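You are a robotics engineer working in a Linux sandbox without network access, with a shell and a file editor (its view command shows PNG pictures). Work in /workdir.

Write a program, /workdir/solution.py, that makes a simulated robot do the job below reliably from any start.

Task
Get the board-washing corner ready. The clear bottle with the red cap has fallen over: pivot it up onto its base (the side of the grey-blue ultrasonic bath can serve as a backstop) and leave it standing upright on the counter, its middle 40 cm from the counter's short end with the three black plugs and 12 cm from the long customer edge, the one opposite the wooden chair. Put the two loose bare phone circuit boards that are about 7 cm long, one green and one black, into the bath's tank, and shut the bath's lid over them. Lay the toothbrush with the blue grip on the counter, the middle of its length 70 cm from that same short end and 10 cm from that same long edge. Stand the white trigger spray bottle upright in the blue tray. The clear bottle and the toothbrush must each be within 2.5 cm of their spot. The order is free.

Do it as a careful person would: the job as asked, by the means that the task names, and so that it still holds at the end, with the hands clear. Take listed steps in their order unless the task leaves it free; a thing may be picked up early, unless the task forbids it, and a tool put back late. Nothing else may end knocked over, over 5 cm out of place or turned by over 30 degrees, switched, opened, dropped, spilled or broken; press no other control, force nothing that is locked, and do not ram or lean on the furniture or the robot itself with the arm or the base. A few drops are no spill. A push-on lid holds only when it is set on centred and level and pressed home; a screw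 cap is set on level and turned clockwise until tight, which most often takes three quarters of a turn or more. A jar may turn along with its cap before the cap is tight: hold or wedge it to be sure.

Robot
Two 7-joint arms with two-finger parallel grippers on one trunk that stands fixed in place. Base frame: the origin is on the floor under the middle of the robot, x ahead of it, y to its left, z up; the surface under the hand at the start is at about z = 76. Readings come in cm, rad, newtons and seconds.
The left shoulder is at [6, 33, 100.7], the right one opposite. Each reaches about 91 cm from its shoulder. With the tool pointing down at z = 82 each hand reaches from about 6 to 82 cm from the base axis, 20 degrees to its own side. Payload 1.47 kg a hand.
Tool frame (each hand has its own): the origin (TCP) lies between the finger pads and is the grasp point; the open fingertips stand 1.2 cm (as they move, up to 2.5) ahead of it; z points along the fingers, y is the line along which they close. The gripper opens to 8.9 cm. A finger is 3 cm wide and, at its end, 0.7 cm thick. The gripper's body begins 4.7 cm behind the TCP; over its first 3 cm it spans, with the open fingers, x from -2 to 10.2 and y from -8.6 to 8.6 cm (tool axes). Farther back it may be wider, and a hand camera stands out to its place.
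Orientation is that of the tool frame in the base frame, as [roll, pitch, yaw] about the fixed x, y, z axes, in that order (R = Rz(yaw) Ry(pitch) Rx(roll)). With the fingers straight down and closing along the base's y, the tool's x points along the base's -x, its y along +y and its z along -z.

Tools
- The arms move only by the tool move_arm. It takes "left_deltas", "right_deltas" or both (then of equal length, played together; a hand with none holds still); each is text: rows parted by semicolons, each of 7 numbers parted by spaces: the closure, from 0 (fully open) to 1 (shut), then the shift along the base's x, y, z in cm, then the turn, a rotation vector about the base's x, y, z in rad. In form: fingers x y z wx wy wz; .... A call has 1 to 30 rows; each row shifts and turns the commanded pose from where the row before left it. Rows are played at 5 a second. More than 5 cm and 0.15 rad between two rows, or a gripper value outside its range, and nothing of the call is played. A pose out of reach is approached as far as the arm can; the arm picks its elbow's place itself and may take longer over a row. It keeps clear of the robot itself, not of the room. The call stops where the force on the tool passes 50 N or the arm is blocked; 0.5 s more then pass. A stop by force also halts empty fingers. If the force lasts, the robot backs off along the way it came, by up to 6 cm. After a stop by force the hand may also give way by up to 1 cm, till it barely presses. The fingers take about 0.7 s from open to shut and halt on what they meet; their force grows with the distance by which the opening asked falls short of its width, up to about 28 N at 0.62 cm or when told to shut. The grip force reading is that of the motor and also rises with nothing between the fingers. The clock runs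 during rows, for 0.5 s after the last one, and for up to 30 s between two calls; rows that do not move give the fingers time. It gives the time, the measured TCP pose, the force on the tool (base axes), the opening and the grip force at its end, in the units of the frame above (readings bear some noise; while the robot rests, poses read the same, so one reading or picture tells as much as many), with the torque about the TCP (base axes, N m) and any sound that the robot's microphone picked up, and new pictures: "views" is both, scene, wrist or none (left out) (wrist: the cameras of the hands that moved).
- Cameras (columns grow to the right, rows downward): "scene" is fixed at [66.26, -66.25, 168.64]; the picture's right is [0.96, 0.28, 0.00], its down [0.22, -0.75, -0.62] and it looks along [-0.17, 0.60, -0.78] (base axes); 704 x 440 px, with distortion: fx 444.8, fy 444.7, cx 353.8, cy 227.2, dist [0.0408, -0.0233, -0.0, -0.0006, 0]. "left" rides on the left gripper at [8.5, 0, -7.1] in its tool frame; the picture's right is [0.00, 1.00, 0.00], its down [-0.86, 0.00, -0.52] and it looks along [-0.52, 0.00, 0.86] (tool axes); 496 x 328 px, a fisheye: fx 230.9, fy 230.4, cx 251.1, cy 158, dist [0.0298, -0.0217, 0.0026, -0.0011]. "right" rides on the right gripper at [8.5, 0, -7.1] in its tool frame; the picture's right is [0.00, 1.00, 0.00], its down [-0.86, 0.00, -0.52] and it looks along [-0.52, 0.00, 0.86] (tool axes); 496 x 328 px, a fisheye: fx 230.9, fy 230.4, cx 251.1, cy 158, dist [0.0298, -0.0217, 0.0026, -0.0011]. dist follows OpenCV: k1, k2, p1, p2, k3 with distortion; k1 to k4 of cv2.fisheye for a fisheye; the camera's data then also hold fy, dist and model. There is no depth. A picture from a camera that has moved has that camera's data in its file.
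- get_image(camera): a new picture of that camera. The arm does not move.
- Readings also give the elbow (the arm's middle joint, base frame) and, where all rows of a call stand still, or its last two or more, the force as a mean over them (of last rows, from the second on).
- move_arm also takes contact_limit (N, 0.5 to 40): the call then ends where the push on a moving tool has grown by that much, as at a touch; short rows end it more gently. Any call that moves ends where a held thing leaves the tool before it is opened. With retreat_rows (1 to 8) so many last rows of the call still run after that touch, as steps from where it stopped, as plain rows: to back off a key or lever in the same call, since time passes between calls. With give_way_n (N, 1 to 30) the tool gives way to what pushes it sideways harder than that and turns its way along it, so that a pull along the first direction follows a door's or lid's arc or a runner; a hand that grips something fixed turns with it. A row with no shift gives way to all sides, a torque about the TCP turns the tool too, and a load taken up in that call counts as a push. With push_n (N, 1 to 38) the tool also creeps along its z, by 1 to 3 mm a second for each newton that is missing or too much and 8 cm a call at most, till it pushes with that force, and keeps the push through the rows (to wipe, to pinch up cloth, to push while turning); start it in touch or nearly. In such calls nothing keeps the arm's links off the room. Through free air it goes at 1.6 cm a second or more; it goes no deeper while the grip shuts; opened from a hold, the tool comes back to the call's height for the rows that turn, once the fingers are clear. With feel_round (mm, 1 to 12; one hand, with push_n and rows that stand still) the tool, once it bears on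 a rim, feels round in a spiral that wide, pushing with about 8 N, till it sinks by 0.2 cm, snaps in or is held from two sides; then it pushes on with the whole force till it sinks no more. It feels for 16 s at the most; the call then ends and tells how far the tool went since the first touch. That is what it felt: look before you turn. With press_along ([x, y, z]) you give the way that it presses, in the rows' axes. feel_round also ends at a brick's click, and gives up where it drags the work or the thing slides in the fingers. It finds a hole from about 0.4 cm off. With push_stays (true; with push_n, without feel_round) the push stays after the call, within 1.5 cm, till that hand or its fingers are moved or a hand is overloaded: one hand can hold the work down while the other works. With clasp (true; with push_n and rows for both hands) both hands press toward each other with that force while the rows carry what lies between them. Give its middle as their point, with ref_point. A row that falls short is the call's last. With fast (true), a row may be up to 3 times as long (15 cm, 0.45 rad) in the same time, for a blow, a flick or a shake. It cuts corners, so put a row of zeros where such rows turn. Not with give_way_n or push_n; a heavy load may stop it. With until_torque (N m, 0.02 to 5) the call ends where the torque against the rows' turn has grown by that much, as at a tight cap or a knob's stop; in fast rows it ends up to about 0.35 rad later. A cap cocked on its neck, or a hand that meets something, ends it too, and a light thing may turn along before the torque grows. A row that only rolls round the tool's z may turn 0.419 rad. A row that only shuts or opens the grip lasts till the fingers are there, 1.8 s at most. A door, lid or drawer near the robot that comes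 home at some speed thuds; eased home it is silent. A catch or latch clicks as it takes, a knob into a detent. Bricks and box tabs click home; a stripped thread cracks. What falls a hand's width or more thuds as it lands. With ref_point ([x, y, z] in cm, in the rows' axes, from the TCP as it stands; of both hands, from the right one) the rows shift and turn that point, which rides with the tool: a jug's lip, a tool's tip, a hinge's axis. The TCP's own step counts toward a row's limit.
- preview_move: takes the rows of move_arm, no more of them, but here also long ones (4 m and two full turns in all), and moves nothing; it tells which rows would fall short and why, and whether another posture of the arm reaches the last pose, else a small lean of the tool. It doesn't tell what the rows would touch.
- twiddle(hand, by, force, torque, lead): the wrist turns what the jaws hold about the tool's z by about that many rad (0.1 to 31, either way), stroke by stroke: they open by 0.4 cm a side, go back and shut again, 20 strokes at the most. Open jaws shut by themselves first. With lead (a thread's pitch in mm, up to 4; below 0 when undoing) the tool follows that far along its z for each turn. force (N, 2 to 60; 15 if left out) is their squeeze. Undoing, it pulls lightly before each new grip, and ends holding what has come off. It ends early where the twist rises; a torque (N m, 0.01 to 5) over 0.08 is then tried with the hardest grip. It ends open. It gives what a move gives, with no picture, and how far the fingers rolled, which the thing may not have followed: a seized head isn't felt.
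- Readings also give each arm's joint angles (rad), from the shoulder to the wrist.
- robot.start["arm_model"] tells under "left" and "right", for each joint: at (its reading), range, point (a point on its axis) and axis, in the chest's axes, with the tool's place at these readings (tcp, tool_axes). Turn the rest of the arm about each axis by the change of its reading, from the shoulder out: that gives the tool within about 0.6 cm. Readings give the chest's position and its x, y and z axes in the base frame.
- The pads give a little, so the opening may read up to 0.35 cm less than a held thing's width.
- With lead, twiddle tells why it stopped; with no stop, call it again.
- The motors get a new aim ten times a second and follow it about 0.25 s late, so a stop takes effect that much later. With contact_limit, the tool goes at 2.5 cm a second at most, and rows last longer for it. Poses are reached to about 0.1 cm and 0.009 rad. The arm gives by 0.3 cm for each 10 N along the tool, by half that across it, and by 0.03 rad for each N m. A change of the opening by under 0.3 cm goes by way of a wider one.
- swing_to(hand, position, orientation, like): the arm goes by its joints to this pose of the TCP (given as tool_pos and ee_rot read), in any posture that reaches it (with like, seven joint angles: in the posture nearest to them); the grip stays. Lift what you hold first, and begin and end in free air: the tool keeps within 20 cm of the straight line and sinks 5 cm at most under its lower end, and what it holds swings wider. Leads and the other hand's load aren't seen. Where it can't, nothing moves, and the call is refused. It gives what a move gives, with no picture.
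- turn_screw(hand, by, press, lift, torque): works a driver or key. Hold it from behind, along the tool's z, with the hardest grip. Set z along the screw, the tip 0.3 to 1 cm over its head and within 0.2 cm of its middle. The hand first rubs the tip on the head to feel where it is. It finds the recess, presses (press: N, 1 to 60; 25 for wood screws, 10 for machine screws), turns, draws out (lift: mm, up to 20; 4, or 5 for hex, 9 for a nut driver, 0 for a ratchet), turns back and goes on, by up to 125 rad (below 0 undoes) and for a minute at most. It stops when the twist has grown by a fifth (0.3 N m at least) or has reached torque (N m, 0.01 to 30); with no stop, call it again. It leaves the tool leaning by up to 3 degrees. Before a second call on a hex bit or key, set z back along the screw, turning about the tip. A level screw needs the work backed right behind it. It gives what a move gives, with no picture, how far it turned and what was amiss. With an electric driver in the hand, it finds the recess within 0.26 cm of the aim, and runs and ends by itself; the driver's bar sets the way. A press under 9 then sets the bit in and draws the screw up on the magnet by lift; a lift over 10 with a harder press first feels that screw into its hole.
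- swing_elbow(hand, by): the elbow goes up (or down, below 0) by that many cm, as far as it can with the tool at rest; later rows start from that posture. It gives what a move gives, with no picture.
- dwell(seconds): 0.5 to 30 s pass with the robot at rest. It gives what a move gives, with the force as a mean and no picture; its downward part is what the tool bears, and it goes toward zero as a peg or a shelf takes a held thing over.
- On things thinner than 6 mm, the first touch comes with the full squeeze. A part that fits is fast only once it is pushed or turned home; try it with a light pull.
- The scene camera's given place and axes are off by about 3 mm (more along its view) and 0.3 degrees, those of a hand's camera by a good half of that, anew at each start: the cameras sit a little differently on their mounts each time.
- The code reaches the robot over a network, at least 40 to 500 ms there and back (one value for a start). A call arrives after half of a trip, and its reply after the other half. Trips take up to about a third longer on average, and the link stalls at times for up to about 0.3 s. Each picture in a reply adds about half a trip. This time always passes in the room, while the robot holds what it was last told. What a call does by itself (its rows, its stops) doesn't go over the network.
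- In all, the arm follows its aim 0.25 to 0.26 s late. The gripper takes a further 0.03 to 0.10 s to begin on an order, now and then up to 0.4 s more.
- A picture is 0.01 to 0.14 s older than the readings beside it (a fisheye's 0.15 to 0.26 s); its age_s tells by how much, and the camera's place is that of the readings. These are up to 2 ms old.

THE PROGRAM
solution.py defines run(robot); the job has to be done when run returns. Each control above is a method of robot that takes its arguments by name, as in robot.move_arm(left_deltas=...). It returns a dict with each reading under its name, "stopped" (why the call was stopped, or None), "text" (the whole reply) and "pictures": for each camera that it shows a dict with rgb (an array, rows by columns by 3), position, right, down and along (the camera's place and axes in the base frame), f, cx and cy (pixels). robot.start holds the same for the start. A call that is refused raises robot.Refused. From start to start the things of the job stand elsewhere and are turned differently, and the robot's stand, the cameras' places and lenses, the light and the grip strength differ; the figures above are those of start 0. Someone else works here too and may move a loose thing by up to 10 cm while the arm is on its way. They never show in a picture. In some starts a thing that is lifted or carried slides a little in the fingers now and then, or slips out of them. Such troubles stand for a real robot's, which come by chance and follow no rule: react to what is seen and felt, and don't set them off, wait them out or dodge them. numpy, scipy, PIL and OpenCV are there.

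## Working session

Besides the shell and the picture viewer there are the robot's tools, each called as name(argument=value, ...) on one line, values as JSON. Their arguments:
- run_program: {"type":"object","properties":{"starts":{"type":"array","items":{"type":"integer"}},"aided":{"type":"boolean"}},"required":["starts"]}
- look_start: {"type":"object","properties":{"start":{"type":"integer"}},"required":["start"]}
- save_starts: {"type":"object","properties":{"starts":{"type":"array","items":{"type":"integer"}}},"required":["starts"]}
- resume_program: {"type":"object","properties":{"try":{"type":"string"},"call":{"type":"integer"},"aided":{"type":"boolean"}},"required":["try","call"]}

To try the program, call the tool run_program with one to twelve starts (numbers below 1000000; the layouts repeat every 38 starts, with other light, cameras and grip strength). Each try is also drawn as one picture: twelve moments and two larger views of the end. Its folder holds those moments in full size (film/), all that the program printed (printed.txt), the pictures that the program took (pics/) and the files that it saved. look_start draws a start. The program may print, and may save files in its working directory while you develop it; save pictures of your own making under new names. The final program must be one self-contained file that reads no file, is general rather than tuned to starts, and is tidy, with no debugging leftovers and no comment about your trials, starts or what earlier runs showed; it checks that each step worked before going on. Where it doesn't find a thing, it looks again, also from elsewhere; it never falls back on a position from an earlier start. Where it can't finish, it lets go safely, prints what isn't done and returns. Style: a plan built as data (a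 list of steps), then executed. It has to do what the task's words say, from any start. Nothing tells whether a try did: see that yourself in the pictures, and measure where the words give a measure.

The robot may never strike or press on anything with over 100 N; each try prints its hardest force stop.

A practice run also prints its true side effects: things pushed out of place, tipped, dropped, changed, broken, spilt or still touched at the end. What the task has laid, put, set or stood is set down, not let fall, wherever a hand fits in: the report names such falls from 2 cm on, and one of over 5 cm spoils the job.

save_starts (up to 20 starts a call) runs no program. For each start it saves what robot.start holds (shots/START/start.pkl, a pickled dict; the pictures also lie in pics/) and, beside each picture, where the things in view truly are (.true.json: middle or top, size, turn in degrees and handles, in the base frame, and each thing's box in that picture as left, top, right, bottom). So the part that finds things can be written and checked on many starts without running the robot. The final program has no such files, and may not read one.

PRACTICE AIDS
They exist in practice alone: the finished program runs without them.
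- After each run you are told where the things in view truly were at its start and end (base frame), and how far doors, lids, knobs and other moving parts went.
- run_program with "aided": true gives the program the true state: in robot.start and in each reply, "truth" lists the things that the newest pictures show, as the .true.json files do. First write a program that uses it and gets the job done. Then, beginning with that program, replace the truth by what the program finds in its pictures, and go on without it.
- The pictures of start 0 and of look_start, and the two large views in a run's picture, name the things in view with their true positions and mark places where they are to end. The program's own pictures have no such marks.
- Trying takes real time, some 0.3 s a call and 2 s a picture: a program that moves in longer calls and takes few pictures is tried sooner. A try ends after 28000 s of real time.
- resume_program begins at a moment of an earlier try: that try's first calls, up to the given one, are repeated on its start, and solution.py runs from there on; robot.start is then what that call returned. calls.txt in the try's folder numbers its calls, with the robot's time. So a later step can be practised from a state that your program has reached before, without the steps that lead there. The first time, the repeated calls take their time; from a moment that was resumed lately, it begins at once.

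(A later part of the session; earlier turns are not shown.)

```bash
cd /workdir; cat src/70_job.py
```

```text
# ------------------------------------------------------------------------------------- the job

THINGS = ("bath", "bottle", "tray", "sprayer", "brush", *BOARDS)
USUAL_AREAS = {"bath": (24, -28), "bottle": (16, -30), "green board": (14, -20), "black board": (14, -20),
               "tray": (20, -62), "brush": (30, -66), "sprayer": (14, -100)}
SEARCH_AREAS = ((8, -32), (30, -16), (10, -50), (40, -34), (30, -66), (8, -76), (20, -96), (12, -120))


class NoWay(Trouble):
    """Something is in the way, so trying again at once won't help."""


def aim(way):
    """Where an option or a route meets its thing."""
    return way.legs["reach"].poses[-1].p


class Job:
    """What is known of the things on the counter, and the skills that handle them."""

    def __init__(self, robot):
        self.rig = Rig(robot)
        self.views = self.rig.views()
        self.things = {"robot": Pose(np.zeros(3), np.eye(3))}   # the last known poses
        self.doubts = {}                    # how far off they may be; a lost thing has no entry
        self.misses = defaultdict(list)     # for each thing, the routes that ended in a failed grasp
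        self.parked = set()
        self.lid_shut = False

    # ---- getting about

    def planner(self, **checks):
        rig = self.rig
        return Planner(rig.arms, {hand: rig.pose(hand) for hand in HANDS},
                       {hand: rig.read(hand, "joint angles") for hand in HANDS}, Solids(self.things), **checks)

    def rise(self, hand):
        """Brings the hand up to where it can swing."""
        rig, arm, pose = self.rig, self.rig.arms[hand], self.rig.pose(hand)
        if pose.p[2] < SAFE_HEIGHT - 2:
            route = self.planner().onward(ways_up(arm, pose, rig.opening[hand]), hand)
            if route:
                rig.move(hand, route.legs["rise"].poses)
            elif rig.move(hand, [arm.raised(pose, 10), arm.above(pose)], limit=10):
                raise Trouble(f"the {hand} hand met something on its way up")

    def park(self, hand):
        if hand not in self.parked:
            arm = self.rig.arms[hand]
            side = np.sign(arm.shoulder[1])
            pose = Pose(np.array([26, side * 60, SAFE_HEIGHT + 4]), downward(side * 50))
            postures = arm.postures(pose)
            self.rise(hand)
            self.rig.swing(hand, pose, postures[np.argmin(np.abs(postures[:, 2]))])
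            self.parked.add(hand)

    def go(self, route):
        """Brings the route's hand to its first pose, with the other arm out of the way."""
        hand = route.hand
        for other in set(HANDS) - {hand}:
            self.park(other)
        self.parked.discard(hand)
        if route.swing is not None:
            self.rise(hand)
            self.rig.swing(hand, self.rig.arms[hand].above(route.poses[0]), route.swing)
        self.rig.open(hand, route.legs["look"].opening)
        self.rig.move(hand, [route.poses[0]])

    # ---- looking

    def believe(self, name, pose, doubt):
        self.things[name], self.doubts[name] = pose, doubt
        if name == "counter":
            self.things.update(dict.fromkeys(("fixtures", "clutter", "cord"), pose))
        if name == "bath":
            self.things["lid"] = lid_pose(pose, LID_OPEN)

    def notice(self, wanted=None, held=None):
        """Updates the things that the newest views show, and returns their names."""
        seen = set()
        for name in THINGS:
            if name == held or self.in_tank(name) or (name == "bath" and self.lid_shut):
                continue
            sighting, worth_a_search = None, True
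            if name in self.doubts:
                sighting, worth_a_search = track(name, self.views, self.things, self.doubts[name])
            if not sighting and (worth_a_search or name == wanted):
                sighting = detect(name, self.views, self.things)
            if sighting:
                self.believe(name, sighting.pose, sighting.doubt)
                seen.add(name)
        return seen

    def look(self, hand, wanted=None, held=None):
        self.views = self.rig.look(hand)
        return self.notice(wanted, held)

    def take_views(self, options):
        """Takes pictures from one of these poses; tells whether one could be reached."""
        route = self.planner().fresh(options)
        if route:
            self.go(route)
            self.views = self.rig.look(route.hand)
        return bool(route)

    def search(self, name, doubt=1.3):
        """Looks for a thing where it was, then along the counter, and for a board lastly in the tank."""
        counter, last = self.things["counter"], self.things.get(name)
        places = counter.at([(*area, 0) for area in (USUAL_AREAS[name], *SEARCH_AREAS)])
        stations = [top_views(place, counter) for place in sorted(places, key=partial(apart, last.p if last else places[0]))]
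        if last:
            stations.insert(0, side_views(last) if name == "sprayer" else top_views(last.p, counter))
        for options in stations:
            if self.take_views(options) and name in self.notice(name) and self.doubts[name] < doubt:
                return
        self.doubts.pop(name, None)
        if name in BOARDS and last and self.take_views(tank_views(self.things["bath"])):
            if uppermost_in_tank(self.views, self.things) == name:
                self.believe(name, self.things["bath"].raised(TANK_FLOOR), 3.0)
                raise Trouble(f"the {name} has fallen into the tank")
        raise NoWay(f"the {name} is not to be seen")

    def survey(self):
        """Finds the counter and the bath, and whatever lies about."""
        stations = [views_of(np.array([45, y, TOP]), (0, 30, -30), (23, 35)) for y in (30, 0, -30)]
        while not (sighting := find_counter(self.views)):
            if not stations:
                raise NoWay("the counter is not to be seen")
            self.take_views(stations.pop(0))
        self.believe("counter", sighting.pose, 3.0)
        self.notice()
        for area in ((12, -18), (20, -64), (10, -100)):
            counter = self.things["counter"]
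            if self.take_views(top_views(counter.at((*area, 0)), counter)):
                sighting = track("counter", self.views, self.things, self.doubts["counter"])[0]
                if sighting and sighting.doubt < self.doubts["counter"]:
                    self.believe("counter", sighting.pose, sighting.doubt)
                self.notice()
        if self.doubts.get("bath", np.inf) > 1.5:
            self.search("bath")

    def close_in(self, name, options):
        """Moves up to a thing, and returns a route planned on what is seen from there."""
        rig, misses = self.rig, self.misses[name]
        starts = [(miss.hand, miss.poses[0]) for miss in misses]
        dead_ends = [(hand, start) for hand, start in starts if sum(start.near(pose, 2.5, 10) for _, pose in starts) > 1]

        def weighed():
            for option in options():
                option.cost += 5 * sum(apart(aim(option), aim(miss)) < 1.5 for miss in misses)
                yield option

        for _ in range(6):
            if name not in self.doubts:
                self.search(name)
            route = self.planner().fresh(weighed(), dead_ends)
            if not route:
                raise NoWay(f"no free way to handle the {name} was found")
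            self.go(route)
            hand = route.hand
            if name not in self.look(hand, name) or self.doubts[name] > 1.3:
                dead_ends.append((hand, rig.pose(hand)))
                self.search(name)
                continue
            nearby = [option for option in weighed() if option.poses[0].near(rig.pose(hand), 2.5, 10)]
            route = self.planner(approve=rig.can_follow).onward(nearby, hand)
            if route:
                rig.open(hand, route.legs["look"].opening)
                rig.move(hand, [route.poses[0]])
                return route
            dead_ends.append((hand, rig.pose(hand)))
        raise NoWay(f"the hand could not be brought up to the {name}")

    # ---- handling

    def touch_down(self, hand, goal, slack):
        """Lowers the fingertips gently; tells whether they met something within the slack of the goal's height."""
        early = self.rig.move(hand, [goal.raised(slack + 0.45)], pace=1.5, limit=3)
        met = not early and self.rig.move(hand, [goal.raised(-0.8)], pace=0.2, limit=3)
        return met and self.rig.pose(hand).p[2] < goal.p[2] + slack

    def grasp(self, name, route):
        """Takes hold of the thing, and returns its pose in the tool frame."""
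        rig, hand, reach = self.rig, route.hand, route.legs["reach"]
        grip, goal = reach.grip, reach.poses[-1]
        reached = self.touch_down(hand, goal, grip.footing) if grip.footing else not rig.move(hand, [goal], 1.5, 3)
        if reached:
            rig.squeeze(hand, grip)
        if not (reached and rig.holds(hand, grip)):
            self.misses[name].append(route)
            self.let_go(hand, grip, [route.poses[0]])
            raise Trouble(f"the fingers did not get hold of the {name}")
        return reach.held

    def carry(self, name, hand, grip, poses, pace=2.0, limit=None):
        touched = self.rig.move(hand, poses, pace, limit)
        if not self.rig.holds(hand, grip):
            raise Trouble(f"the {name} slipped from the fingers")
        return touched

    def set_down(self, name, hand, grip, poses):
        """Lowers the held thing through the poses until it rests; returns how far over the last one."""
        end = poses[-1]
        if not (self.carry(name, hand, grip, [*poses[:-1], end.raised(0.6)], 1.0, 3.5)
                or self.carry(name, hand, grip, [end.raised(-1.5)], 0.25, 3.5)):
            raise Trouble(f"the {name} found no support")
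        return self.rig.pose(hand).p[2] - end.p[2]

    def unhook(self, hand, grip):
        """Lets go and rises a little; a thing that hangs on is set back and let go anew."""
        rig, start = self.rig, self.rig.pose(hand)
        rig.release(hand, grip)
        for _ in range(3):
            if not rig.move(hand, [start.raised(1.0)], pace=0.5, limit=3):
                return
            rig.move(hand, [start], pace=0.5)
            rig.squeeze(hand, grip)
            rig.release(hand, grip)

    def let_go(self, hand, grip, poses):
        if grip.sink and self.rig.holds(hand, grip):
            self.unhook(hand, grip)
        self.rig.open(hand, grip.opening)
        self.rig.move(hand, poses, pace=1.5)

    def bring(self, name, route, grip, trail):
        """Lifts and carries the held thing, noting the way; a heavy one must keep its weight on the hand."""
        rig, hand = self.rig, route.hand
        stretches = [(pose, 1.0, None) for pose in route.legs["lift"].poses]
        stretches += [(pose, 2.0, 0.7 * grip.weight) for pose in route.legs["carry"].poses]
        for pose, pace, limit in stretches:
            if self.carry(name, hand, grip, [pose], pace, limit) or (grip.weight and rig.load(hand) < grip.weight / 2):
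                raise Trouble(f"the {name} has slid down in the fingers or met something")
            trail.append(pose)

    def give_up(self, name, hand, grip, held, trail, lift=2.0):
        """Sets the thing down on a free place, if it is still held, and lets go; it must be found anew."""
        rig = self.rig
        rig.play(hand, np.zeros((6, 6)))
        with suppress(Trouble):
            if rig.holds(hand, grip):
                way, down = way_back(name, grip, held, [*trail, rig.pose(hand)], Solids(self.things))
                if len(way) > 1:
                    self.carry(name, hand, grip, [pose.raised(lift) for pose in way], pace=1.5)
                self.set_down(name, hand, grip, [down])
        with suppress(Trouble):
            if rig.holds(hand, grip):
                rig.move(hand, [rig.pose(hand).raised(-30)], pace=1.0, limit=1.5)
        pose = rig.pose(hand).times(held)
        self.things[name] = Pose(np.array([*pose.p[:2], self.things[name].p[2]]), pose.R)
        del self.doubts[name]
        self.let_go(hand, grip, [rig.arms[hand].raised(rig.pose(hand), 5)])

    def transfer(self, name, options):
        """Picks a thing up, carries it over its goal, looks once more, and sets it down."""
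        rig, route = self.rig, self.close_in(name, options)
        hand, reach = route.hand, route.legs["reach"]
        held, grip = self.grasp(name, route), reach.grip
        trail = [rig.pose(hand)]
        try:
            self.bring(name, route, grip, trail)
            before, self.views = dict(self.things), rig.look(hand)
            self.things[name] = rig.pose(hand).times(held)
            seen = self.notice(held=name)
            self.things[name] = before[name]
            if any(other not in before or not self.things[other].near(before[other], 0.6, 180) for other in seen):
                route = self.planner().onward(reach.onward(rig.pose(hand)), hand)
                if not route:
                    raise Trouble(f"the place for the {name} is no longer free")
                self.bring(name, route, grip, trail)
            if self.set_down(name, hand, grip, route.legs["lower"].poses) > 2.0:
                raise Trouble(f"the {name} met something before it was down")
        except Trouble:
            if rig.pose(hand).near(trail[0], 3.5, 180):
                self.misses[name].append(route)
            self.give_up(name, hand, grip, held, trail)
            raise
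        self.believe(name, rig.pose(hand).times(held), 0.9)
        self.let_go(hand, grip, route.legs["leave"].poses)
        self.confirm(name, hand)

    def confirm(self, name, hand):
        """Looks where a thing that was just handled has come to rest."""
        if name not in self.look(hand, name) and not self.in_tank(name):
            self.search(name)

    # ---- skills

    def first_possible(self, name, *skills):
        """Uses the first of the skills that finds a way."""
        for skill in skills:
            try:
                return skill()
            except NoWay:
                if skill is skills[-1] or name not in self.doubts:
                    raise

    def lay_brush(self):
        self.first_possible("brush", lambda: self.transfer("brush", lambda: brush_options(self.things)),
                            lambda: self.drag("brush", lambda: brush_drags(self.things)))

    def put_board(self, name):
        self.transfer(name, lambda: tank_options(self.things, name))

    def put_free_board(self, name):
        if name not in self.things:
            raise NoWay(f"the {name} is not in sight yet")
        self.put_board(name)

    def drag(self, name, options):
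        rig, route = self.rig, self.close_in(name, options)
        hand, goal, end = route.hand, route.legs["reach"].poses[-1], route.legs["drag"].poses[-1]
        rig.open(hand, 0)
        if self.touch_down(hand, goal, 0.55):
            rig.move(hand, [end.raised(rig.pose(hand).p[2] - goal.p[2] - 0.1)], pace=0.6, limit=12)
            self.believe(name, self.things[name].shifted((rig.pose(hand).p - goal.p) * [1, 1, 0]), 2.0)
        else:
            self.misses[name].append(route)
        rig.move(hand, [rig.pose(hand).backed(LOOK_BACK)])
        rig.open(hand, WIDEST)
        self.confirm(name, hand)

    def free_and_put_board(self, name):
        """Puts a board into the tank or, where there is no room for that, first moves it to a freer place."""
        self.first_possible(name, lambda: self.put_board(name),
                            lambda: self.transfer(name, lambda: shift_options(self.things, name)),
                            lambda: self.drag(name, lambda: board_drags(self.things, name)))

    def pivot_bottle(self):
        """Holds the cap and pivots the bottle, whose base bears lightly on the counter all the way."""
        rig, route = self.rig, self.close_in("bottle", self.pivot_options)
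        hand, arc = route.hand, route.legs["raise"].poses + route.legs["pivot"].poses
        held = self.grasp("bottle", route)
        sag, trail = 0.2, [rig.pose(hand)]
        try:
            for poses in (arc[i:i + 2] for i in range(0, len(arc), 2)):
                self.carry("bottle", hand, CAP_GRIP, [pose.raised(-sag) for pose in poses], pace=1.2)
                trail += poses
                borne = CAP_GRIP.weight - rig.load(hand)
                sag += 0.15 if borne < 0.7 else -np.clip((borne - 3) / 35, 0, 0.5)
        except Trouble:
            self.give_up("bottle", hand, CAP_GRIP, held, trail, lift=0.0)
            raise
        self.believe("bottle", level(rig.pose(hand).at(held.p)), 0.9)
        self.let_go(hand, CAP_GRIP, route.legs["leave"].poses)
        self.confirm("bottle", hand)

    def pivot_options(self):
        if self.bottle_stands():
            raise Trouble("the bottle is standing already")
        return pivot_options(self.things)

    def move_bottle(self, options):
        def while_standing():
            if not self.bottle_stands():
                raise NoWay("the bottle is not standing")
            return options()
        self.transfer("bottle", while_standing)

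    def clear_bottle_from_boards(self):
        boards = [name for name in BOARDS if name in self.things and not self.in_tank(name)]
        self.move_bottle(lambda: aside_options(self.things, boards) if boards else spot_options(self.things))

    def place_bottle(self):
        self.move_bottle(lambda: spot_options(self.things))

    def shut_lid(self):
        """Pushes the lid over and presses it lightly, to feel that it lies on the rim."""
        if not all(map(self.in_tank, BOARDS)):
            raise NoWay("a board is still outside the tank")
        self.take_views(tank_views(self.things["bath"]))
        self.notice("bath")
        rig, route = self.rig, self.planner().fresh(lid_options(self.things))
        if not route:
            raise NoWay("no free way to the lid was found")
        self.go(route)
        hand, arc = route.hand, route.legs["push"].poses
        try:
            if rig.move(hand, [*route.legs["reach"].poses, *arc[:-1]], pace=1.0, limit=12):
                raise Trouble("the lid resisted")
            met = rig.move(hand, [arc[-1].raised(-1.0)], pace=0.2, limit=5)
            self.lid_shut = met and abs(rig.pose(hand).p[2] - arc[-1].p[2]) < 0.5
        finally:
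            rig.move(hand, [rig.pose(hand).backed(LOOK_BACK)])
        if self.lid_shut:
            self.things["lid"] = lid_pose(self.things["bath"], 0)
        self.look(hand)

    def stand_sprayer(self):
        self.search("tray", doubt=2.5)      # the sprayer may hide much of it
        self.search("sprayer")
        self.transfer("sprayer", lambda: sprayer_options(self.things))

    def inspect(self):
        """Looks over the places where things were left."""
        counter = self.things["counter"]
        if self.take_views(top_views(counter.at((14, -56, 0)), counter)):
            self.notice()

    def withdraw(self):
        for hand in HANDS:
            self.park(hand)

    # ---- checks

    def knows(self, *names):
        return all(name in self.doubts for name in names)

    def on_spot(self, name, spot):
        return self.knows(name) and apart(self.things[name].p, self.things["counter"].at(spot)) < 1.7

    def in_tank(self, name):
        if name not in BOARDS or not self.knows(name, "bath"):
            return False
        x, y, z = self.things["bath"].local(self.things[name].p)
        return abs(x) < 3.8 and abs(y) < 6.5 and z > TANK_FLOOR - 1

    def bottle_stands(self):
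        return self.knows("bottle") and self.things["bottle"].R[2, 2] > 0.95

    def bottle_on_spot(self):
        return self.bottle_stands() and self.on_spot("bottle", BOTTLE_SPOT)

    def bottle_clear_of_boards(self):
        return all(self.in_tank(name) or (apart(self.things[name].p, self.things["bottle"].p) > 14
                                          if self.knows(name, "bottle") else self.bottle_on_spot())
                   for name in BOARDS)

    def sprayer_in_tray(self):
        if not self.knows("sprayer", "tray"):
            return False
        u, v, _ = self.things["tray"].local(self.things["sprayer"].p)
        return abs(u) < 2.8 and abs(v) < 1.8
```

```bash
cd /workdir; cat src/35_options.py
```

```text
# ------------------------------------------------------------------------- ways to do each step


class Grip(NamedTuple):
    opening: float                          # while the fingers come and go
    width: float                            # of the thing between them
    footing: float = 0.0                    # the fingertips first feel for the counter, or what lies this high on it,
    press: float = 0.0                      # and stay pressed to it by this much
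    weight: float = 0.0                     # N, of a thing that is heavy enough to be felt
    slack: float = 0.55                     # by which the width may differ
    sink: float = 0.0                       # of the hand as it opens, so that no ledge stays hooked on a pad


BRUSH_GRIP = Grip(3.2, 1.15, 1.2, -0.1)
END_GRIP = Grip(8.55, BOARD_LENGTH, 0.55, 0.12)
SIDE_GRIP = Grip(6.0, 4.4, 0.55, 0.08)
CAP_GRIP = Grip(6.4, 3.45, weight=2.6)
HEAD_GRIP = Grip(6.4, 2.85, weight=8.2, slack=0.8, sink=0.6)
LID_OPENING = 8.45
LOOK_BACK = 9.0
SKIM = 0.9                                  # bottles are carried this high over the counter
LEANS = (0, 15, -15, 30, -30)


def leaning(yaws, pitches=LEANS, rolls=(0,)):
    """Tool axes to choose from, each with its cost."""
    return [(0.03 * abs(pitch) + 0.15 * abs(roll), downward(yaw, pitch, roll))
            for yaw, pitch, roll in product(yaws, pitches, rolls)]


def both_ways(yaw):
    return yaw, yaw + 180


def views_of(point, yaws, pitches):
    """High poses from which a hand's camera has the point in clear view; the first ones are preferred."""
    for (i, yaw), (j, pitch) in product(enumerate(yaws), enumerate(pitches)):
        axes = downward(yaw, pitch)
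        ray, lens = axes @ CLEAR_RAY, axes @ LENS
        place = point - lens + ray * (SAFE_HEIGHT + lens[2] - point[2]) / ray[2]
        yield Option(0.2 * i + 0.7 * j, {"look": Leg([Pose(place, axes)], WIDEST)})


def top_views(point, counter):
    return views_of(point, counter.yaw + np.array([0, 30, -30, 70, -70]), (23, 35, 10, 48))


def side_views(sprayer):
    return views_of(sprayer.at((0, 0, 20)), sprayer.yaw + np.array([90, -90, 55, -55, 125, -125]), (55, -9))


def tank_views(bath):
    for pitch in (0, 14, 24):
        yield Option(0.05 * pitch, {"look": Leg([Pose(bath.at((0, 0, 27)), downward(bath.yaw, pitch))], WIDEST)})


def ways_up(arm, pose, opening):
    for back, rise in ((0, 0), (0, 5), (5, 0), (0, 12), (5, 8), (0, 20)):
        poses = [arm.raised(pose.backed(back), rise), arm.above(pose)]
        yield Option(0.01 * (back + rise), {"rise": Leg(poses, opening, room=3.0)})


def way_back(name, grip, held, trail, solids):
    """The trail from its end back to where the held thing could be set down, and the pose for that."""
    way, first = [trail[-1], *map(Pose, *between(trail[::-1], 2.0, 0.1))], trail[0]
    for i, pose in enumerate(way):
        down = pose.raised(first.p[2] - pose.p[2])
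        if np.allclose(pose.R[2], first.R[2], atol=0.05) and holding(name, grip, held)([down]).clearance(pose, solids) > 0.8:
            return way[:i + 1], down
    return way, first


def picks(name, thing, grip, grasps, then):
    """Take hold of a thing; `then(held, grasp)` yields what follows, given its pose in the tool frame."""
    for cost, grasp in grasps:
        held = grasp.inverse().times(thing)
        follow = partial(then, held)
        for extra, look in ((0, grasp.backed(LOOK_BACK)), (0.5, grasp.raised(LOOK_BACK))):
            legs = {"look": Leg([look], grip.opening),
                    "reach": Leg([grasp], grip.opening, (name, "clutter"), room=0.8, grip=grip, held=held, onward=follow)}
            yield Option(cost + extra, legs, partial(follow, grasp))


def holding(name, grip, held):
    return partial(Leg, opening=grip.width, carries=name, load=spheres(SHAPES[name], held))


def puts(name, grip, ways, held, start, touches=(), room=1.5):
    """Carry a held thing through the poses of one of the ways, each with its cost, and set it down at the last."""
    laden = holding(name, grip, held)
    for cost, way in ways:
        lifted = start.raised(max(0, way[0].p[2] - start.times(held).p[2]))
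        *carry, end = (pose.times(held.inverse()) for pose in way)
        turning = sum(np.linalg.norm(a.offset(b)[1]) for a, b in zip([start, *carry], carry))
        yield Option(cost + 0.4 * turning, {
            "lift": laden([lifted], touches=(*BOARDS, "tray", "clutter", "cord"), room=0.3),
            "carry": laden(carry, room=min(room, 1.0)),
            "lower": laden([end], touches=touches, room=room),
            "leave": Leg([end.raised(6)], grip.opening, touches, carries=name, room=0)})


def straight(goals, height):
    """The direct ways to the goals, at that height over the counter."""
    return [(cost, [goal.raised(height), goal]) for cost, goal in goals]


def detours(counter, thing, goal):
    """Ways to begin a low carry, each with its cost: straight on, or by a lane along the counter."""
    corners = [counter.at((x, counter.local(end)[1], 0)) for x in (6, 13, 20) for end in (thing.p, goal)]
    return [(0, []), *((1, [level(corner, thing.yaw).raised(SKIM)]) for corner in corners)]


def free_places(things, name):
    """Places on the customer side, with their distances to the nearest other thing."""
    places = things["counter"].at([(x, y, 0) for x in range(6, 23, 4) for y in range(-60, -5, 4)])
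    return places, Solids(things).gaps(places + UP, ("counter", name), within=20.0)


def over_tray(things, points):
    """How many of the points lie over the tray."""
    return np.all(np.abs(things["tray"].local(points)[:, :2]) < (7.9, 4.9), axis=1).sum() if "tray" in things else 0


def brush_options(things):
    """Hold the brush at one of several places; after a slip it may lie in the tray or across its rim."""
    brush, counter = level(things["brush"].p, things["brush"].yaw), things["counter"]
    goals = [(np.hypot(*shift) * 2, level(counter.at(np.add(BRUSH_SPOT, (*shift, 0))), brush.yaw + spin))
             for spin in (0, 20, -20, 45, -45, 70, -70, 90, -90)
             for shift in ((0, 0), (-1.2, 0), (1.2, 0), (0, 1.2), (0, -1.2))]
    for rank, u in enumerate((-2.3, 1.2, -5.4, 4.3, -8.4, 7.5)):
        ends_in = over_tray(things, brush.at([(u - 2, 0, 0), (u + 2, 0, 0)]))
        raised = brush.raised((0, TRAY_RIM + 0.3, TRAY_FLOOR + 0.3)[ends_in])
        grasps = [(cost + rank, resting(raised.at((u, 0, 0)), axes, BRUSH_GRIP.opening))
                  for cost, axes in leaning(both_ways(brush.yaw), (*LEANS, 42, -42), (0, 8, -8))]
        yield from picks("brush", raised, BRUSH_GRIP, grasps, partial(puts, "brush", BRUSH_GRIP, straight(goals, 4.0)))


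def face_up(board):
    """The turn that tells which face of a board lies up."""
    return Pose(np.zeros(3), turn(X, 180 * (board.R[2, 2] < 0)))


def tank_puts(things, name, held, start):
    """Carry a board over the open lid, leaning the hand as far as the reach needs, and down into the tank."""
    bath, laden = things["bath"], holding(name, END_GRIP, held)
    lifted = start.raised(TOP + 23 - start.times(held).p[2])
    for (tilt, lean), x, yaw in product(((0, 0), (0, 14), (3, 17), (5, 19), (7, 21)), (0.2, 0.6, 1.0), (90, -90)):
        goal = Pose(np.array([x, 0, TANK_FLOOR + 0.04 * tilt]), turn(Y, -tilt) @ turn(UP, yaw))
        end = bath.times(goal).times(face_up(things[name])).times(held.inverse())
        over, inside = (Pose(end.p + height * UP, turn(bath.R[:, 1], -degrees) @ end.R)
                        for height, degrees in ((18.5, lean - tilt), (6, (lean - tilt) / 5)))
        yield Option(0.05 * lean + 0.5 * x + 0.4 * np.linalg.norm(start.offset(end)[1]), {
            "lift": laden([lifted], touches=(*BOARDS, "cord"), room=0.3),
            "carry": laden([over]),
            "lower": laden([inside, end], touches=BOARDS, room=0.8),
            "leave": Leg([inside, over], END_GRIP.opening, BOARDS, room=0)})


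def end_grasp(board, axes):
    return resting(level(board.p).p + 0.6 * unit(axes[:, 0] * [1, 1, 0]), axes, END_GRIP.opening)


def tank_options(things, name):
    """Hold a board by its ends, the one grip that fits into the tank."""
    board = things[name]
    grasps = [(4 * cost, end_grasp(board, axes)) for cost, axes in leaning(both_ways(board.yaw + 90), (0, -7))]
    return picks(name, board, END_GRIP, grasps, partial(tank_puts, things, name))


def roomy_places(things, name):
    """Places, with their costs, where a board could be held by its ends; the nearest and freest first."""
    solids, found = Solids(things), []
    for place, gap in zip(*free_places(things, name)):
        grasp = end_grasp(level(place), downward(things["bath"].yaw))
        room = min(gap - 4, Leg([grasp], END_GRIP.opening, carries=name).clearance(grasp.raised(23), solids))
        cramped = 2 * max(0, 3.5 - room) + max(0, 38 - apart(SHOULDERS, place).min())
        if room > 1:
            found.append((0.05 * apart(place, things[name].p) + cramped, place))
    return sorted(found, key=itemgetter(0))


def shift_options(things, name):
    """Hold a board in any way and lay it where there is room to hold it by its ends."""
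    board = things[name]
    goals = [(cost, level(place, things["bath"].yaw + spin).times(face_up(board)))
             for cost, place in roomy_places(things, name)[:4] for spin in (90, -90, 60, -60, 120, -120)]
    for grip, across, points in ((SIDE_GRIP, 0, ((-0.8, 0, 0), (-2.4, 0, 0), (0.6, 0, 0))), (END_GRIP, 90, ((0, -0.7, 0),))):
        grasps = [(2 * cost + 0.5 * rank, resting(level(board.at(point)).p, axes, grip.opening))
                  for cost, axes in leaning(both_ways(board.yaw + across), (*LEANS, 42, -42))
                  for rank, point in enumerate(points)]
        yield from picks(name, board, grip, grasps, partial(puts, name, grip, straight(goals, 1.2)))


def drags(name, thing, places, presses, touches):
    """Slide a thing that can't be held to one of the places, with the shut fingers pressed on top of it."""
    def slides(start):
        laden = holding(name, Grip(0, 0), start.inverse().times(thing))
        for cost, place in places:
            end = start.shifted(place - level(thing.p).p)
            yield Option(cost, {
                "free": laden([start.toward(end, 0.25)], touches=(*touches, "bath", "bottle", "fixtures"), room=0),
                "drag": laden([end], touches=touches, room=0.5),
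                "leave": Leg([end.backed(LOOK_BACK)], 0, touches, room=0)})

    for cost, start in presses:
        yield Option(cost, {"look": Leg([start.backed(LOOK_BACK)], SIDE_GRIP.opening),
                            "reach": Leg([start], 0, (name, *set(touches) - {"tray"}), room=0.8)}, partial(slides, start))


def board_drags(things, name):
    """The board may slide off the cord, but the fingers must not cross it: they would pull the bath along."""
    board = things[name]
    others = [things[other].p for other in BOARDS if other != name and other in things]
    spots = ((-0.3, -0.3), (-2.2, -0.3), (1.6, -0.3), (-2.8, 1.5), (-2.8, -1.5), (2.8, -1.5), (1.1, 1.5))
    points = [(0.3 * abs(u) + abs(v), level(board.at((u, v, 0))).p + 0.35 * UP) for u, v in spots]
    presses = [(cost + extra + sum(max(0, 5 - apart(point, other)) for other in others), resting(point, axes, 0))
               for extra, point in points for cost, axes in leaning(range(0, 360, 30), (0, 20, -20, 35, -35, 48, -48))]
    return drags(name, board.raised(0.8), roomy_places(things, name)[:12], presses, BOARDS)


def brush_drags(things):
    """Slide the brush lengthwise along the counter, so that one of its ends comes to lie free."""
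    brush, solids = level(things["brush"].p, things["brush"].yaw), Solids(things)
    if over_tray(things, brush.at([(u, 0, 0) for u in range(-9, 10)])):
        return []
    places = [(-solids.gaps(brush.at([(2 * u, 0, 1)]), ("brush", "counter", "clutter"))[0], brush.at((u, 0, 0)))
              for u in (-5, 5)]
    presses = [(cost + 0.3 * abs(u + 3.5), resting(brush.at((u, 0, 1.45)), axes, 0))
               for u in (-3.5, -6, -1) for cost, axes in leaning(both_ways(brush.yaw))]
    return drags("brush", brush, places, presses, ("brush", "tray", "clutter"))


def on_heel(foot, yaw, degrees):
    """The bottle, its cap toward yaw, rolled up so far on the edge of its base."""
    heel = level(foot, yaw).at((-HEEL * np.radians(degrees), 0, HEEL))
    axes = turn(UP, yaw) @ turn(Y, 90 - degrees)
    return Pose(heel - axes @ (BOTTLE_RADIUS - HEEL, 0, HEEL), axes)


def pivots(things, held, grasp):
    """Pivot the bottle on the edge of its base, which slides clear of the open lid meanwhile.

    The bottle may also turn about that edge on its way up, to keep the wrist within reach.
    """
    bottle, laden = things["bottle"], holding("bottle", CAP_GRIP, held)
    yaw = heading(bottle.R[:, 2])
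    foot = level(bottle.at((0, 0, HEEL)), yaw)
    for back, aside, spin in product((0, 4, 8, 11), (0, 4, -4), (0, 45, -45, 75, -75, 100, -100)):
        arc = [on_heel(foot.at(np.array([back, aside, 0]) * min(1, degrees / 65) ** 0.7),
                       yaw + spin * (degrees / 92) ** 2, degrees) for degrees in np.linspace(0, 92, 22)[1:]]
        if min(things["counter"].local(arc[-1].p)[:2] * (1, -1)) < 6:
            continue
        on_board = sum(apart(arc[-1].p, things[name].p) < 5.5 for name in BOARDS if name in things)
        poses = [pose.times(held.inverse()) for pose in arc]
        yield Option(0.1 * back + 0.2 * abs(aside) + 0.01 * abs(spin) + on_board, {
            "raise": laden(poses[:3], touches=("bath", "tray", *BOARDS), room=0.5),
            "pivot": laden(poses[3:], touches=BOARDS),
            "leave": Leg([poses[-1].raised(7)], CAP_GRIP.opening, carries="bottle")})


def pivot_options(things):
    bottle = things["bottle"]
    cap, yaw = bottle.at((0, 0, CAP_HEIGHT)), heading(-bottle.R[:, 2])
    tools = [(0.03 * abs(slope - 66), axes) for slope in (44, 55, 66, 77, 88)
             for axes in (downward(yaw, 90 - slope), downward(yaw + 180, slope - 90))]
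    grasps = [(cost, Pose(cap, axes).backed(0.5)) for cost, axes in tools]
    return picks("bottle", bottle, CAP_GRIP, grasps, partial(pivots, things))


def bottle_options(things, places):
    """Move the standing bottle, just clear of the counter, to one of the places, each with its cost."""
    bottle, counter = things["bottle"], things["counter"]
    goals = [(cost, level(place, bottle.yaw + spin)) for cost, place in places for spin in (0, 30, -30)]
    ways = [(cost + extra, [*lead, *way])
            for cost, way in straight(goals, SKIM) for extra, lead in detours(counter, bottle, way[-1].p)]
    grasps = [(cost, Pose(bottle.at((0, 0, CAP_HEIGHT + 0.6)), axes))
              for cost, axes in leaning(range(0, 360, 30), (0, 20, -20))]
    return picks("bottle", bottle, CAP_GRIP, grasps, partial(puts, "bottle", CAP_GRIP, ways, room=0.5))


def spot_options(things):
    shifts = ((0, 0, 0), (-1.2, 0, 0), (1.2, 0, 0), (0, 1.2, 0), (0, -1.2, 0))
    return bottle_options(things, [(2 * np.linalg.norm(shift), things["counter"].at(np.add(BOTTLE_SPOT, shift)))
                                   for shift in shifts])


def aside_options(things, boards):
    """Stand the bottle where it leaves room round the boards."""
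    spot = things["counter"].at(BOTTLE_SPOT)
    places = [(0.1 * apart(place, spot) + sum(max(0, 17 - apart(place, things[name].p)) for name in boards), place)
              for place, gap in zip(*free_places(things, "bottle")) if gap > 5]
    return bottle_options(things, sorted(places, key=lambda entry: entry[0])[:8]) if places else []


def lid_options(things):
    """Push the lid along its arc with the fingertips, one on each side of its handle."""
    bath = things["bath"]
    for pitch, (yaw, side) in product((30, 22, 40, 50), ((bath.yaw, 1), (bath.yaw + 180, -1))):
        axes = downward(yaw, side * pitch)
        lids = [lid_pose(bath, degrees) for degrees in np.linspace(LID_OPEN, 0, 21)]
        arc = [lid.times(resting(np.array([7.5, 0, LID_SKIN]), lid.R.T @ axes, LID_OPENING)) for lid in lids]
        before = arc[0].shifted(2.5 * lids[0].R[:, 2])
        yield Option(0.04 * abs(pitch - 30) + (side < 0), {
            "look": Leg([before.backed(LOOK_BACK)], LID_OPENING),
            "reach": Leg([before], LID_OPENING, room=0.5),
            "push": Leg(arc, LID_OPENING, ("bath",), carries="lid"),
            "leave": Leg([arc[-1].backed(LOOK_BACK)], LID_OPENING, ("bath",), carries="lid")})


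def tray_puts(things, held, start):
    """Carry the sprayer low up to the tray, and lift it over the rim with its broad side ahead.

    That way it could only tip on the rim toward a finger. It is turned lengthwise over the tray.
    """
    tray, sprayer, height = things["tray"], start.times(held), TRAY_RIM + 0.7
    gates = [(3, (0, 11.5, 0), 0), (11, (14.5, 0, 0), 0),
             *((3 + 0.3 * abs(v), (13.5, v, 0), spin) for v in (0, 3, -3, 5.5, -5.5) for spin in (90, -90))]
    ways = []
    for yaw in both_ways(tray.yaw):
        last = [level(tray.p, yaw).raised(height), level(tray.p, yaw).raised(TRAY_FLOOR)]
        ways.append((0.7 * apart(sprayer.p, tray.p), last))
        for cost, point, spin in gates:
            gate = level(tray.at(point * np.sign(tray.local(sprayer.p))), yaw + spin)
            over = [gate.raised(SKIM), gate.raised(height), level(tray.p, gate.yaw).raised(height)]
            ways += [(cost + extra, [*lead, *over, *last]) for extra, lead in detours(things["counter"], sprayer, gate.p)]
    return puts("sprayer", HEAD_GRIP, ways, held, start, ("tray", "clutter"), room=0.8)


def sprayer_options(things):
    """Hold it from above, best down at the collar and with the camera on the side of the nozzle."""
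    sprayer = things["sprayer"]
    grasps = [(cost + extra + 1.5 * (axes[:, 0] @ sprayer.R[:, 0] > 0), Pose(sprayer.at((0, 0, height)), axes))
              for extra, height, pitches in ((0, COLLAR_HEIGHT, (0,)), (4, HEAD_HEIGHT, LEANS))
              for cost, axes in leaning(both_ways(sprayer.yaw), pitches)]
    return picks("sprayer", sprayer, HEAD_GRIP, grasps, partial(tray_puts, things))
```

```bash
cd /workdir; cat src/10_geometry.py src/20_shapes.py src/40_rig.py; ls runs | tail -5; ls runs/036* | head -30
```

```text
"""Get the board-washing corner ready.

PLAN, at the end of the file, lists the steps. Each step finds its thing in the pictures, searches
for a way that the arm can follow clear of everything else, looks again from close by, acts, and
checks the result. Lengths are in cm and angles in degrees unless a name says otherwise.
"""
import heapq
from collections import defaultdict
from contextlib import suppress
from dataclasses import dataclass, field
from functools import cache, partial
from itertools import product
from operator import attrgetter, itemgetter
from typing import Callable, NamedTuple

import cv2
import numpy as np
from scipy.spatial.transform import Rotation

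# ------------------------------------------------------------------------------------ geometry

X, Y, UP = np.eye(3)
TOP = 76.0                                  # height of the counter
HANDS = ("left", "right")


class Trouble(Exception):
    """A step can't go on as planned."""


def unit(vector):
    return vector / np.linalg.norm(vector, axis=-1, keepdims=True)


def turn(axis, degrees):
    return Rotation.from_rotvec(np.radians(degrees) * np.asarray(axis, float)).as_matrix()


def heading(vector):
    return np.degrees(np.arctan2(vector[1], vector[0]))


def wrapped(degrees):
    return (degrees + 180) % 360 - 180


def apart(a, b):
    """Level distance between points."""
    return np.linalg.norm((np.asarray(a) - b)[..., :2], axis=-1)


class Pose(NamedTuple):
    p: np.ndarray
    R: np.ndarray

    @property
    def yaw(self):
        return heading(self.R[:, 0])

    def at(self, local):
        return self.p + np.asarray(local, float) @ self.R.T

    def local(self, points):
        return (np.asarray(points, float) - self.p) @ self.R

    def times(self, other):
        return Pose(self.at(other.p), self.R @ other.R)

    def inverse(self):
        return Pose(-self.p @ self.R, self.R.T)

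    def shifted(self, shift):
        return Pose(self.p + shift, self.R)

    def raised(self, by):
        return self.shifted(by * UP)

    def backed(self, by):
        return self.shifted(-by * self.R[:, 2])

    def offset(self, other):
        """Shift and rotation vector (rad) that lead from this pose to the other."""
        return other.p - self.p, Rotation.from_matrix(other.R @ self.R.T).as_rotvec()

    def toward(self, other, part):
        shift, spin = self.offset(other)
        return Pose(self.p + part * shift, Rotation.from_rotvec(part * spin).as_matrix() @ self.R)

    def near(self, other, cm, degrees):
        shift, spin = self.offset(other)
        return np.linalg.norm(shift) < cm and np.linalg.norm(spin) < np.radians(degrees)


def level(point, yaw=0.0):
    """The pose of a thing that rests on the counter under the point."""
    return Pose(np.array([point[0], point[1], TOP]), turn(UP, yaw))


def downward(yaw, pitch=0.0, roll=0.0):
    """Tool axes with the camera side toward yaw; pitch leans the fingertips toward that side."""
    return turn(UP, yaw) @ turn(X, roll) @ turn(Y, -pitch) @ np.diag([1.0, -1.0, -1.0])


def between(poses, step, step_rad):
    """Positions and axes along the straight lines through the poses, without the first."""
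    points, axes = [], []
    for a, b in zip(poses, poses[1:]):
        shift, spin = a.offset(b)
        count = int(max(np.linalg.norm(shift) / step, np.linalg.norm(spin) / step_rad)) + 1
        part = np.arange(1, count + 1)[:, None] / count
        points.append(a.p + part * shift)
        axes.append(Rotation.from_rotvec(part * spin).as_matrix() @ a.R)
    return np.concatenate(points), np.concatenate(axes)


# -------------------------------------------------------------------------------------- shapes
# A shape is a list of rounded boxes (middle, half sizes of the core, radius) in a thing's frame.
# The counter's frame starts at the corner of the customer edge and the end with the plugs; its x
# leads away from the customer edge and its y off the end, so the counter lies at y < 0.

BOTTLE_SPOT = (12.0, -40.0, 0.0)
BRUSH_SPOT = (10.0, -70.0, 0.0)
BOARDS = ("green board", "black board")

CAP_HEIGHT = 19.05                          # of the cap's middle over the bottle's base
BOTTLE_RADIUS = 3.25
HEEL = 0.8                                  # rounding of the edge of the bottle's base
BOARD_LENGTH = 7.2
TANK_FLOOR = 5.3
HINGE = np.array([-5.2, 0.0, 10.1])         # the lid's, in the bath's frame
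LID_OPEN = 100.0
LID_SKIN = 0.3                              # the lid's outer face over its hinge
TRAY_FLOOR, TRAY_RIM = 0.35, 1.6
SHOULDERS = np.array([[6, 33, 100.7], [6, -33, 100.7]])
COLLAR_HEIGHT, HEAD_HEIGHT = 23.2, 25.9     # where the sprayer can be held


def block(low, high):
    low, high = np.array(low, float), np.array(high, float)
    return (low + high) / 2, (high - low) / 2, 0.0


def rod(low, high, radius):
    return *block(low, high)[:2], radius


def ball(middle, radius):
    return rod(middle, middle, radius)


def rim(x, y, thickness, height):
    """Four walls round the origin."""
    return [block((-x, -y, 0), (thickness - x, y, height)), block((x - thickness, -y, 0), (x, y, height)),
            block((-x, -y, 0), (x, thickness - y, height)), block((-x, y - thickness, 0), (x, y, height))]


SHAPES = {
    "counter": [block((0, -160, -30), (80, 0, 0))],
    "clutter": [block((28.6, -160, 0), (80, -46, 2.5))],            # small things lying about
    "cord": [block((31.5, -21, 0), (33.1, -9, 0.6))],               # the bath's, where it lies flat
    "fixtures": [block((26.4, -5.1, 0), (60, 0, 16.3)),             # socket board
                 block((24.9, -4.7, 0), (26.4, -0.8, 0.6)),         # its foot
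                 block((27.6, -6.2, 5), (59, -5, 15)),              # sockets
                 block((29, -9, 7), (55, -5, 14)),                  # plugs
                 block((31.2, -9, 0), (32.6, -5, 7)),               # the cord's ends
                 block((32.5, -24, 0), (34, -21, 2)),
                 block((48.5, -39, 0), (60, -15, 9.5)),             # warmer
                 block((42, -104, 0), (66, -86, 9)),                # soldering stand
                 block((26, -160, 0), (60, -136, 14)),              # meter and its stand
                 block((-60, -165, 0), (80, -160, 120))],           # wall
    "bath": [*rim(5.2, 7.8, 1.5, 9.8), block((-5.2, -7.8, 0), (5.2, 7.8, 3)), block((-5.2, -13.6, 0), (5.2, -7.8, 7.4))],
    "lid": [block((0, -7.8, -0.2), (10.4, 7.8, 0.3)), block((8.3, -2.9, 0), (9.3, 2.9, 2.6))],
    "bottle": [rod((-1, -1, 2.3), (1, 1, 9.5), 2.2), ball((0, 0, 12.8), 2.9),
               rod((0, 0, 15.5), (0, 0, 18.8), 1.9)],
    "board": [block((-3.6, -2.2, 0), (3.6, 2.2, 0.3))],
    "brush": [rod((-8.8, 0, 0.8), (8.8, 0, 0.8), 0.8)],
    "tray": [*rim(8, 5, 0.5, TRAY_RIM), block((-8, -5, 0), (8, 5, TRAY_FLOOR))],
    "sprayer": [rod((-2.8, -0.6, 2.3), (2.8, 0.6, 11), 2.3), rod((-1, 0, 15), (1, 0, 15), 2.4),
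                rod((0, 0, 17), (0, 0, 22), 1.6), rod((-5, -0.4, 23.6), (3, 0.4, 26), 1.0),
                rod((-4.2, 0, 20.2), (-4.2, 0, 23), 0.7)],
    "robot": [block((-15, -48, 66), (17, 48, 75)), rod((-12, 0, 75), (-12, 0, 200), 4),
              *(rod(shoulder - 25 * UP, shoulder, 6.5) for shoulder in SHOULDERS)],
}
SHAPES.update(dict.fromkeys(BOARDS, SHAPES["board"]))

WIDEST = 8.9
PAD_RADIUS = 0.38
LENS = np.array([8.5, 0, -7.1])             # the hand's camera in the tool frame
CLEAR_RAY = np.array([-0.39, 0, 0.92])      # a line of sight that passes the fingers
PALM = [rod((-1.1, -4.2, -9.3), (2.0, 4.2, -5.7), 1.0), rod((-1.1, -2.2, -13.5), (1.3, 2.2, -11.5), 2.6),
        rod((0, 0, -23), (0, 0, -17), 4.4), rod((-5.35, -1.7, -11.65), (-5.35, 1.7, -8.65), 0.35),
        ball((9.3, 0, -8.3), 1.9), ball((7, 0, -10.2), 0.9), ball((5.3, 0, -11.4), 0.9)]


def spheres(shape, pose=None):
    """Rows of x, y, z, radius that fill the shape."""
    rows = []
    for middle, half, radius in shape:
        ticks = [np.linspace(-h, h, int(np.ceil(h / 1.25)) + 1) for h in half]
        rows += [(*(middle + offset), radius) for offset in product(*ticks)]
    rows = np.array(rows)
    if pose is not None:
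        rows[:, :3] = pose.at(rows[:, :3])
    return rows


def fingertip(opening):
    """How far the fingertips stand ahead of the TCP."""
    return np.interp(opening, [0, 1.8, 3.6, 4.9, 6.2, 7.6, 8.9], [2.45, 2.5, 2.44, 2.3, 2.08, 1.71, 1.24])


def mirrored(rows):
    return np.vstack([rows, rows * [1, -1, 1, 1]])


@cache
def finger_spheres(opening):
    y, z = opening / 2, fingertip(opening)
    return mirrored(spheres([rod((-1.17, y + PAD_RADIUS, z - 3.7), (1.17, y + PAD_RADIUS, z - PAD_RADIUS), PAD_RADIUS),
                             rod((-0.6, y + 0.85, z - 3.4), (0.6, y + 0.85, z - 1.4), 0.42)]))


@cache
def palm_spheres(opening):
    y, z = opening / 2, fingertip(opening)
    links = [rod((-0.7, y + 0.7, z - 4.7), (0.7, y + 0.7, z - 4.7), 0.8),
             rod((-0.5, y + 2.0, z - 6.2), (0.5, y + 2.0, z - 6.2), 0.85),
             ball((0, y + 3.3, z - 8.0), 0.95), ball((0, y / 2 + 4.2, z / 2 - 8.5), 0.9)]
    return np.vstack([mirrored(spheres(links)), spheres(PALM)])


def underside(rows, axes):
    """Height of the lowest point of spheres in the tool frame, over the TCP."""
    return np.min(rows[:, :3] @ axes[2] - rows[:, 3])


def resting(point, axes, opening):
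    """The tool pose whose fingertips stand astride the point, their lowest corner at its height."""
    corner = np.array([-1.17 * np.tanh(15 * axes[2, 0]), 0, fingertip(opening) - PAD_RADIUS])
    place = point - axes @ corner
    place[2] = point[2] - underside(finger_spheres(opening), axes)
    return Pose(place, axes)


def lid_pose(bath, degrees):
    return bath.times(Pose(HINGE, turn(Y, -degrees)))


class Solids:
    """The shapes of things at their poses, ready for distance queries."""

    def __init__(self, poses):
        boxes = [(name, pose, *box) for name, pose in poses.items() for box in SHAPES[name]]
        self.names = np.array([box[0] for box in boxes])
        self.axes = np.array([pose.R for _, pose, *_ in boxes])
        self.middles = np.array([pose.at(middle) for _, pose, middle, *_ in boxes])
        self.halves = np.array([box[3] for box in boxes])
        self.radii = np.array([box[4] for box in boxes])

    def gaps(self, points, without=(), within=12.0):
        """Distance from each point to the nearest solid, at most `within`."""
        flat = points.reshape(-1, 3)
        extents = np.einsum("mij,mj->mi", np.abs(self.axes), self.halves) + self.radii[:, None] + within
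        close = ((self.middles + extents > flat.min(0)) & (self.middles - extents < flat.max(0))).all(1)
        least = np.full(len(flat), within)
        for i in np.flatnonzero(close & ~np.isin(self.names, without)):
            x, y, z = np.abs(self.axes[i].T @ (flat - self.middles[i]).T) - self.halves[i][:, None]
            outside = np.sqrt(np.maximum(x, 0) ** 2 + np.maximum(y, 0) ** 2 + np.maximum(z, 0) ** 2)
            inside = np.minimum(np.maximum(np.maximum(x, y), z), 0)
            least = np.minimum(least, outside + inside - self.radii[i])
        return least.reshape(points.shape[:-1])

    def clearance(self, rows, points, axes, without):
        """Least distance of spheres in the tool frame as the tool runs through the poses."""
        middles = points[:, None] + rows[:, :3] @ axes.transpose(0, 2, 1)
        return np.min(self.gaps(middles, without, within=8.0) - rows[:, 3])


# ----------------------------------------------------------------------------------- the robot


class Rig:
    """The robot, commanded by poses."""

    def __init__(self, robot):
        self.robot, self.readings = robot, dict(robot.start)
        chest = Pose(np.array(robot.start["chest position"]), np.array(robot.start["chest axes"]).T)
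        self.arms = {hand: Arm(robot.start["arm_model"][hand], chest) for hand in HANDS}
        self.opening = dict.fromkeys(HANDS, WIDEST)

    def call(self, control, **arguments):
        try:
            return getattr(self.robot, control)(**arguments)
        except self.robot.Refused as refusal:
            raise Trouble(f"{control} was refused: {refusal}") from refusal

    def read(self, hand, name):
        return np.array(self.readings[f"{hand}_{name}"], float)

    def pose(self, hand):
        return Pose(self.read(hand, "tool_pos"), Rotation.from_euler("xyz", self.read(hand, "ee_rot")).as_matrix())

    def holds(self, hand, grip):
        return abs(self.read(hand, "grip_width") - grip.width) < grip.slack

    def load(self, hand):
        """The weight that the hand bears at rest."""
        return -self.play(hand, np.zeros((3, 6)))[f"{hand}_mean force"][2]

    def rows(self, hand, steps, openings):
        rows = np.column_stack([np.clip(1 - np.array(openings) / WIDEST, 0, 1), steps])
        return {f"{hand}_deltas": "; ".join(" ".join(f"{value:.4f}" for value in row) for row in rows)}

    def play(self, hand, steps, openings=None, **options):
        """Plays rows of shift and turn, with the opening kept or given for each row."""
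        openings = openings or [self.opening[hand]] * len(steps)
        self.opening[hand] = openings[-1]
        reply = self.call("move_arm", **self.rows(hand, steps, openings), **options)
        self.readings.update(reply)
        return reply

    def can_follow(self, route):
        poses = [self.pose(route.hand), *route.poses]
        steps = [np.concatenate(a.offset(b)) for a, b in zip(poses, poses[1:])]
        reply = self.call("preview_move", **self.rows(route.hand, steps, [self.opening[route.hand]] * len(steps)))
        return "would fall short" not in reply["text"]

    def move(self, hand, poses, pace=3.0, limit=None):
        """Follows straight lines through the poses; with a force limit, tells whether a touch ended it."""
        start = self.pose(hand)
        points, axes = between([start, *poses], pace, min(0.12, 0.07 * pace))
        before = np.concatenate([[start.R], axes[:-1]])
        spins = Rotation.from_matrix(axes @ before.transpose(0, 2, 1)).as_rotvec()
        steps = np.vstack([np.hstack([np.diff(points, axis=0, prepend=[start.p]), spins]), np.zeros(6)])
        guard = {"contact_limit": limit} if limit else {}
        for first in range(0, len(steps), 30):
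            stopped = self.play(hand, steps[first:first + 30], **guard)["stopped"]
            if stopped and limit and "as was asked" in stopped:
                return True
            if stopped:
                raise Trouble(f"the {hand} arm {stopped}")
        if not self.pose(hand).near(poses[-1], 1.2, 5):
            raise Trouble(f"the {hand} arm fell short of its pose")
        return False

    def swing(self, hand, pose, posture):
        angles = Rotation.from_matrix(pose.R).as_euler("xyz")
        reply = self.call("swing_to", hand=hand, position=pose.p.tolist(), orientation=angles.tolist(),
                          like=posture.tolist())
        self.readings.update(reply)
        if reply["stopped"]:
            raise Trouble(f"the {hand} arm {reply['stopped']}")

    def open(self, hand, opening):
        if abs(opening - self.opening[hand]) > 0.05:
            self.play(hand, np.zeros((2, 6)), [opening] * 2)

    def squeeze(self, hand, grip):
        """Shuts the fingers on a thing; the hand draws back as much as the fingertips advance."""
        openings = np.linspace(self.opening[hand], grip.width, 4)
        steps = np.zeros((6, 6))
        if grip.footing:
            steps[:3, :3] = -np.diff(fingertip(openings))[:, None] * self.pose(hand).R[:, 2] + grip.press / 3 * -UP
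        self.play(hand, steps, [*openings[1:], *[max(0.0, grip.width - 1.2)] * 3])

    def release(self, hand, grip):
        """Opens the fingers in three stages, while the hand sinks as far as the grip asks."""
        steps = np.zeros((7, 6))
        steps[0:6:2, 2] = -grip.sink / 3
        stages = np.linspace(grip.width, grip.opening, 4)[1:]
        self.play(hand, steps, [self.opening[hand], *np.repeat(stages, 2)])

    def body(self):
        """Spheres that fill both arms and hands."""
        rows = []
        for hand, arm in self.arms.items():
            joints = arm.forward(self.read(hand, "joint angles")[None])[2][0]
            links = np.vstack([np.linspace(a, b, 10) for a, b in zip(joints[[0, 3, 4]], joints[[3, 4, 6]])])
            opening = round(float(self.read(hand, "grip_width")), 1)
            palm_edge = np.linspace((2.05, -4.2, -5.7, 1), (2.05, 4.2, -5.7, 1), 15)
            gripper = np.vstack([finger_spheres(opening), palm_spheres(opening), palm_edge])
            gripper[:, :3] = self.pose(hand).at(gripper[:, :3])
            rows += [np.column_stack([links, np.full(len(links), 7.0)]), gripper]
        return np.vstack(rows)

    def views(self):
        return [View(picture, self.body()) for picture in self.readings["pictures"].values()]

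    def look(self, hand):
        """Lets the hand come to rest and takes pictures from it and from the scene camera."""
        self.play(hand, np.zeros((2, 6)), views="both")
        return self.views()


036_start255
036_start256
036_start257
036_start258
036_start259
runs/036_start254:
calls.txt
film
film.png
log.txt
look00.pkl
look01.pkl
look02.pkl
look03.pkl
look04.pkl
look05.pkl
look06.pkl
look07.pkl
look08.pkl
look09.pkl
look10.pkl
look11.pkl
look12.pkl
look13.pkl
look14.pkl
look15.pkl
look16.pkl
look17.pkl
look18.pkl
look19.pkl
look20.pkl
look21.pkl
look22.pkl
look23.pkl
look24.pkl
```

```bash
cd /workdir; ls runs/036_start254 | grep -v look; cat dev/rep.sh; grep -rn "dropped" runs/*/*.txt | head -20; cat runs/036_start254/printed.txt | head -40
```

```text
calls.txt
film
film.png
log.txt
pics
printed.txt
solution.py
#!/bin/bash
# usage: rep.sh RUN  -> brief of each start's log
for d in /workdir/runs/$1_start*; do n=${d##*start}; echo "--- $n (layout $((n%38))) looks $(grep -c '\[look' $d/log.txt)"; grep -v '^    #\|^      \[look\|^== \|^      track\|^      detect\|^      counter\|^      tank' $d/log.txt | sed 's/; the commanded.*//; s/stopped in row [0-9]* (.* hand)//' | cut -c1-150; grep ' BAD' $d/log.txt | sort | uniq -c | sort -rn | head -4| cut -c1-130; done
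All steps are done.
```

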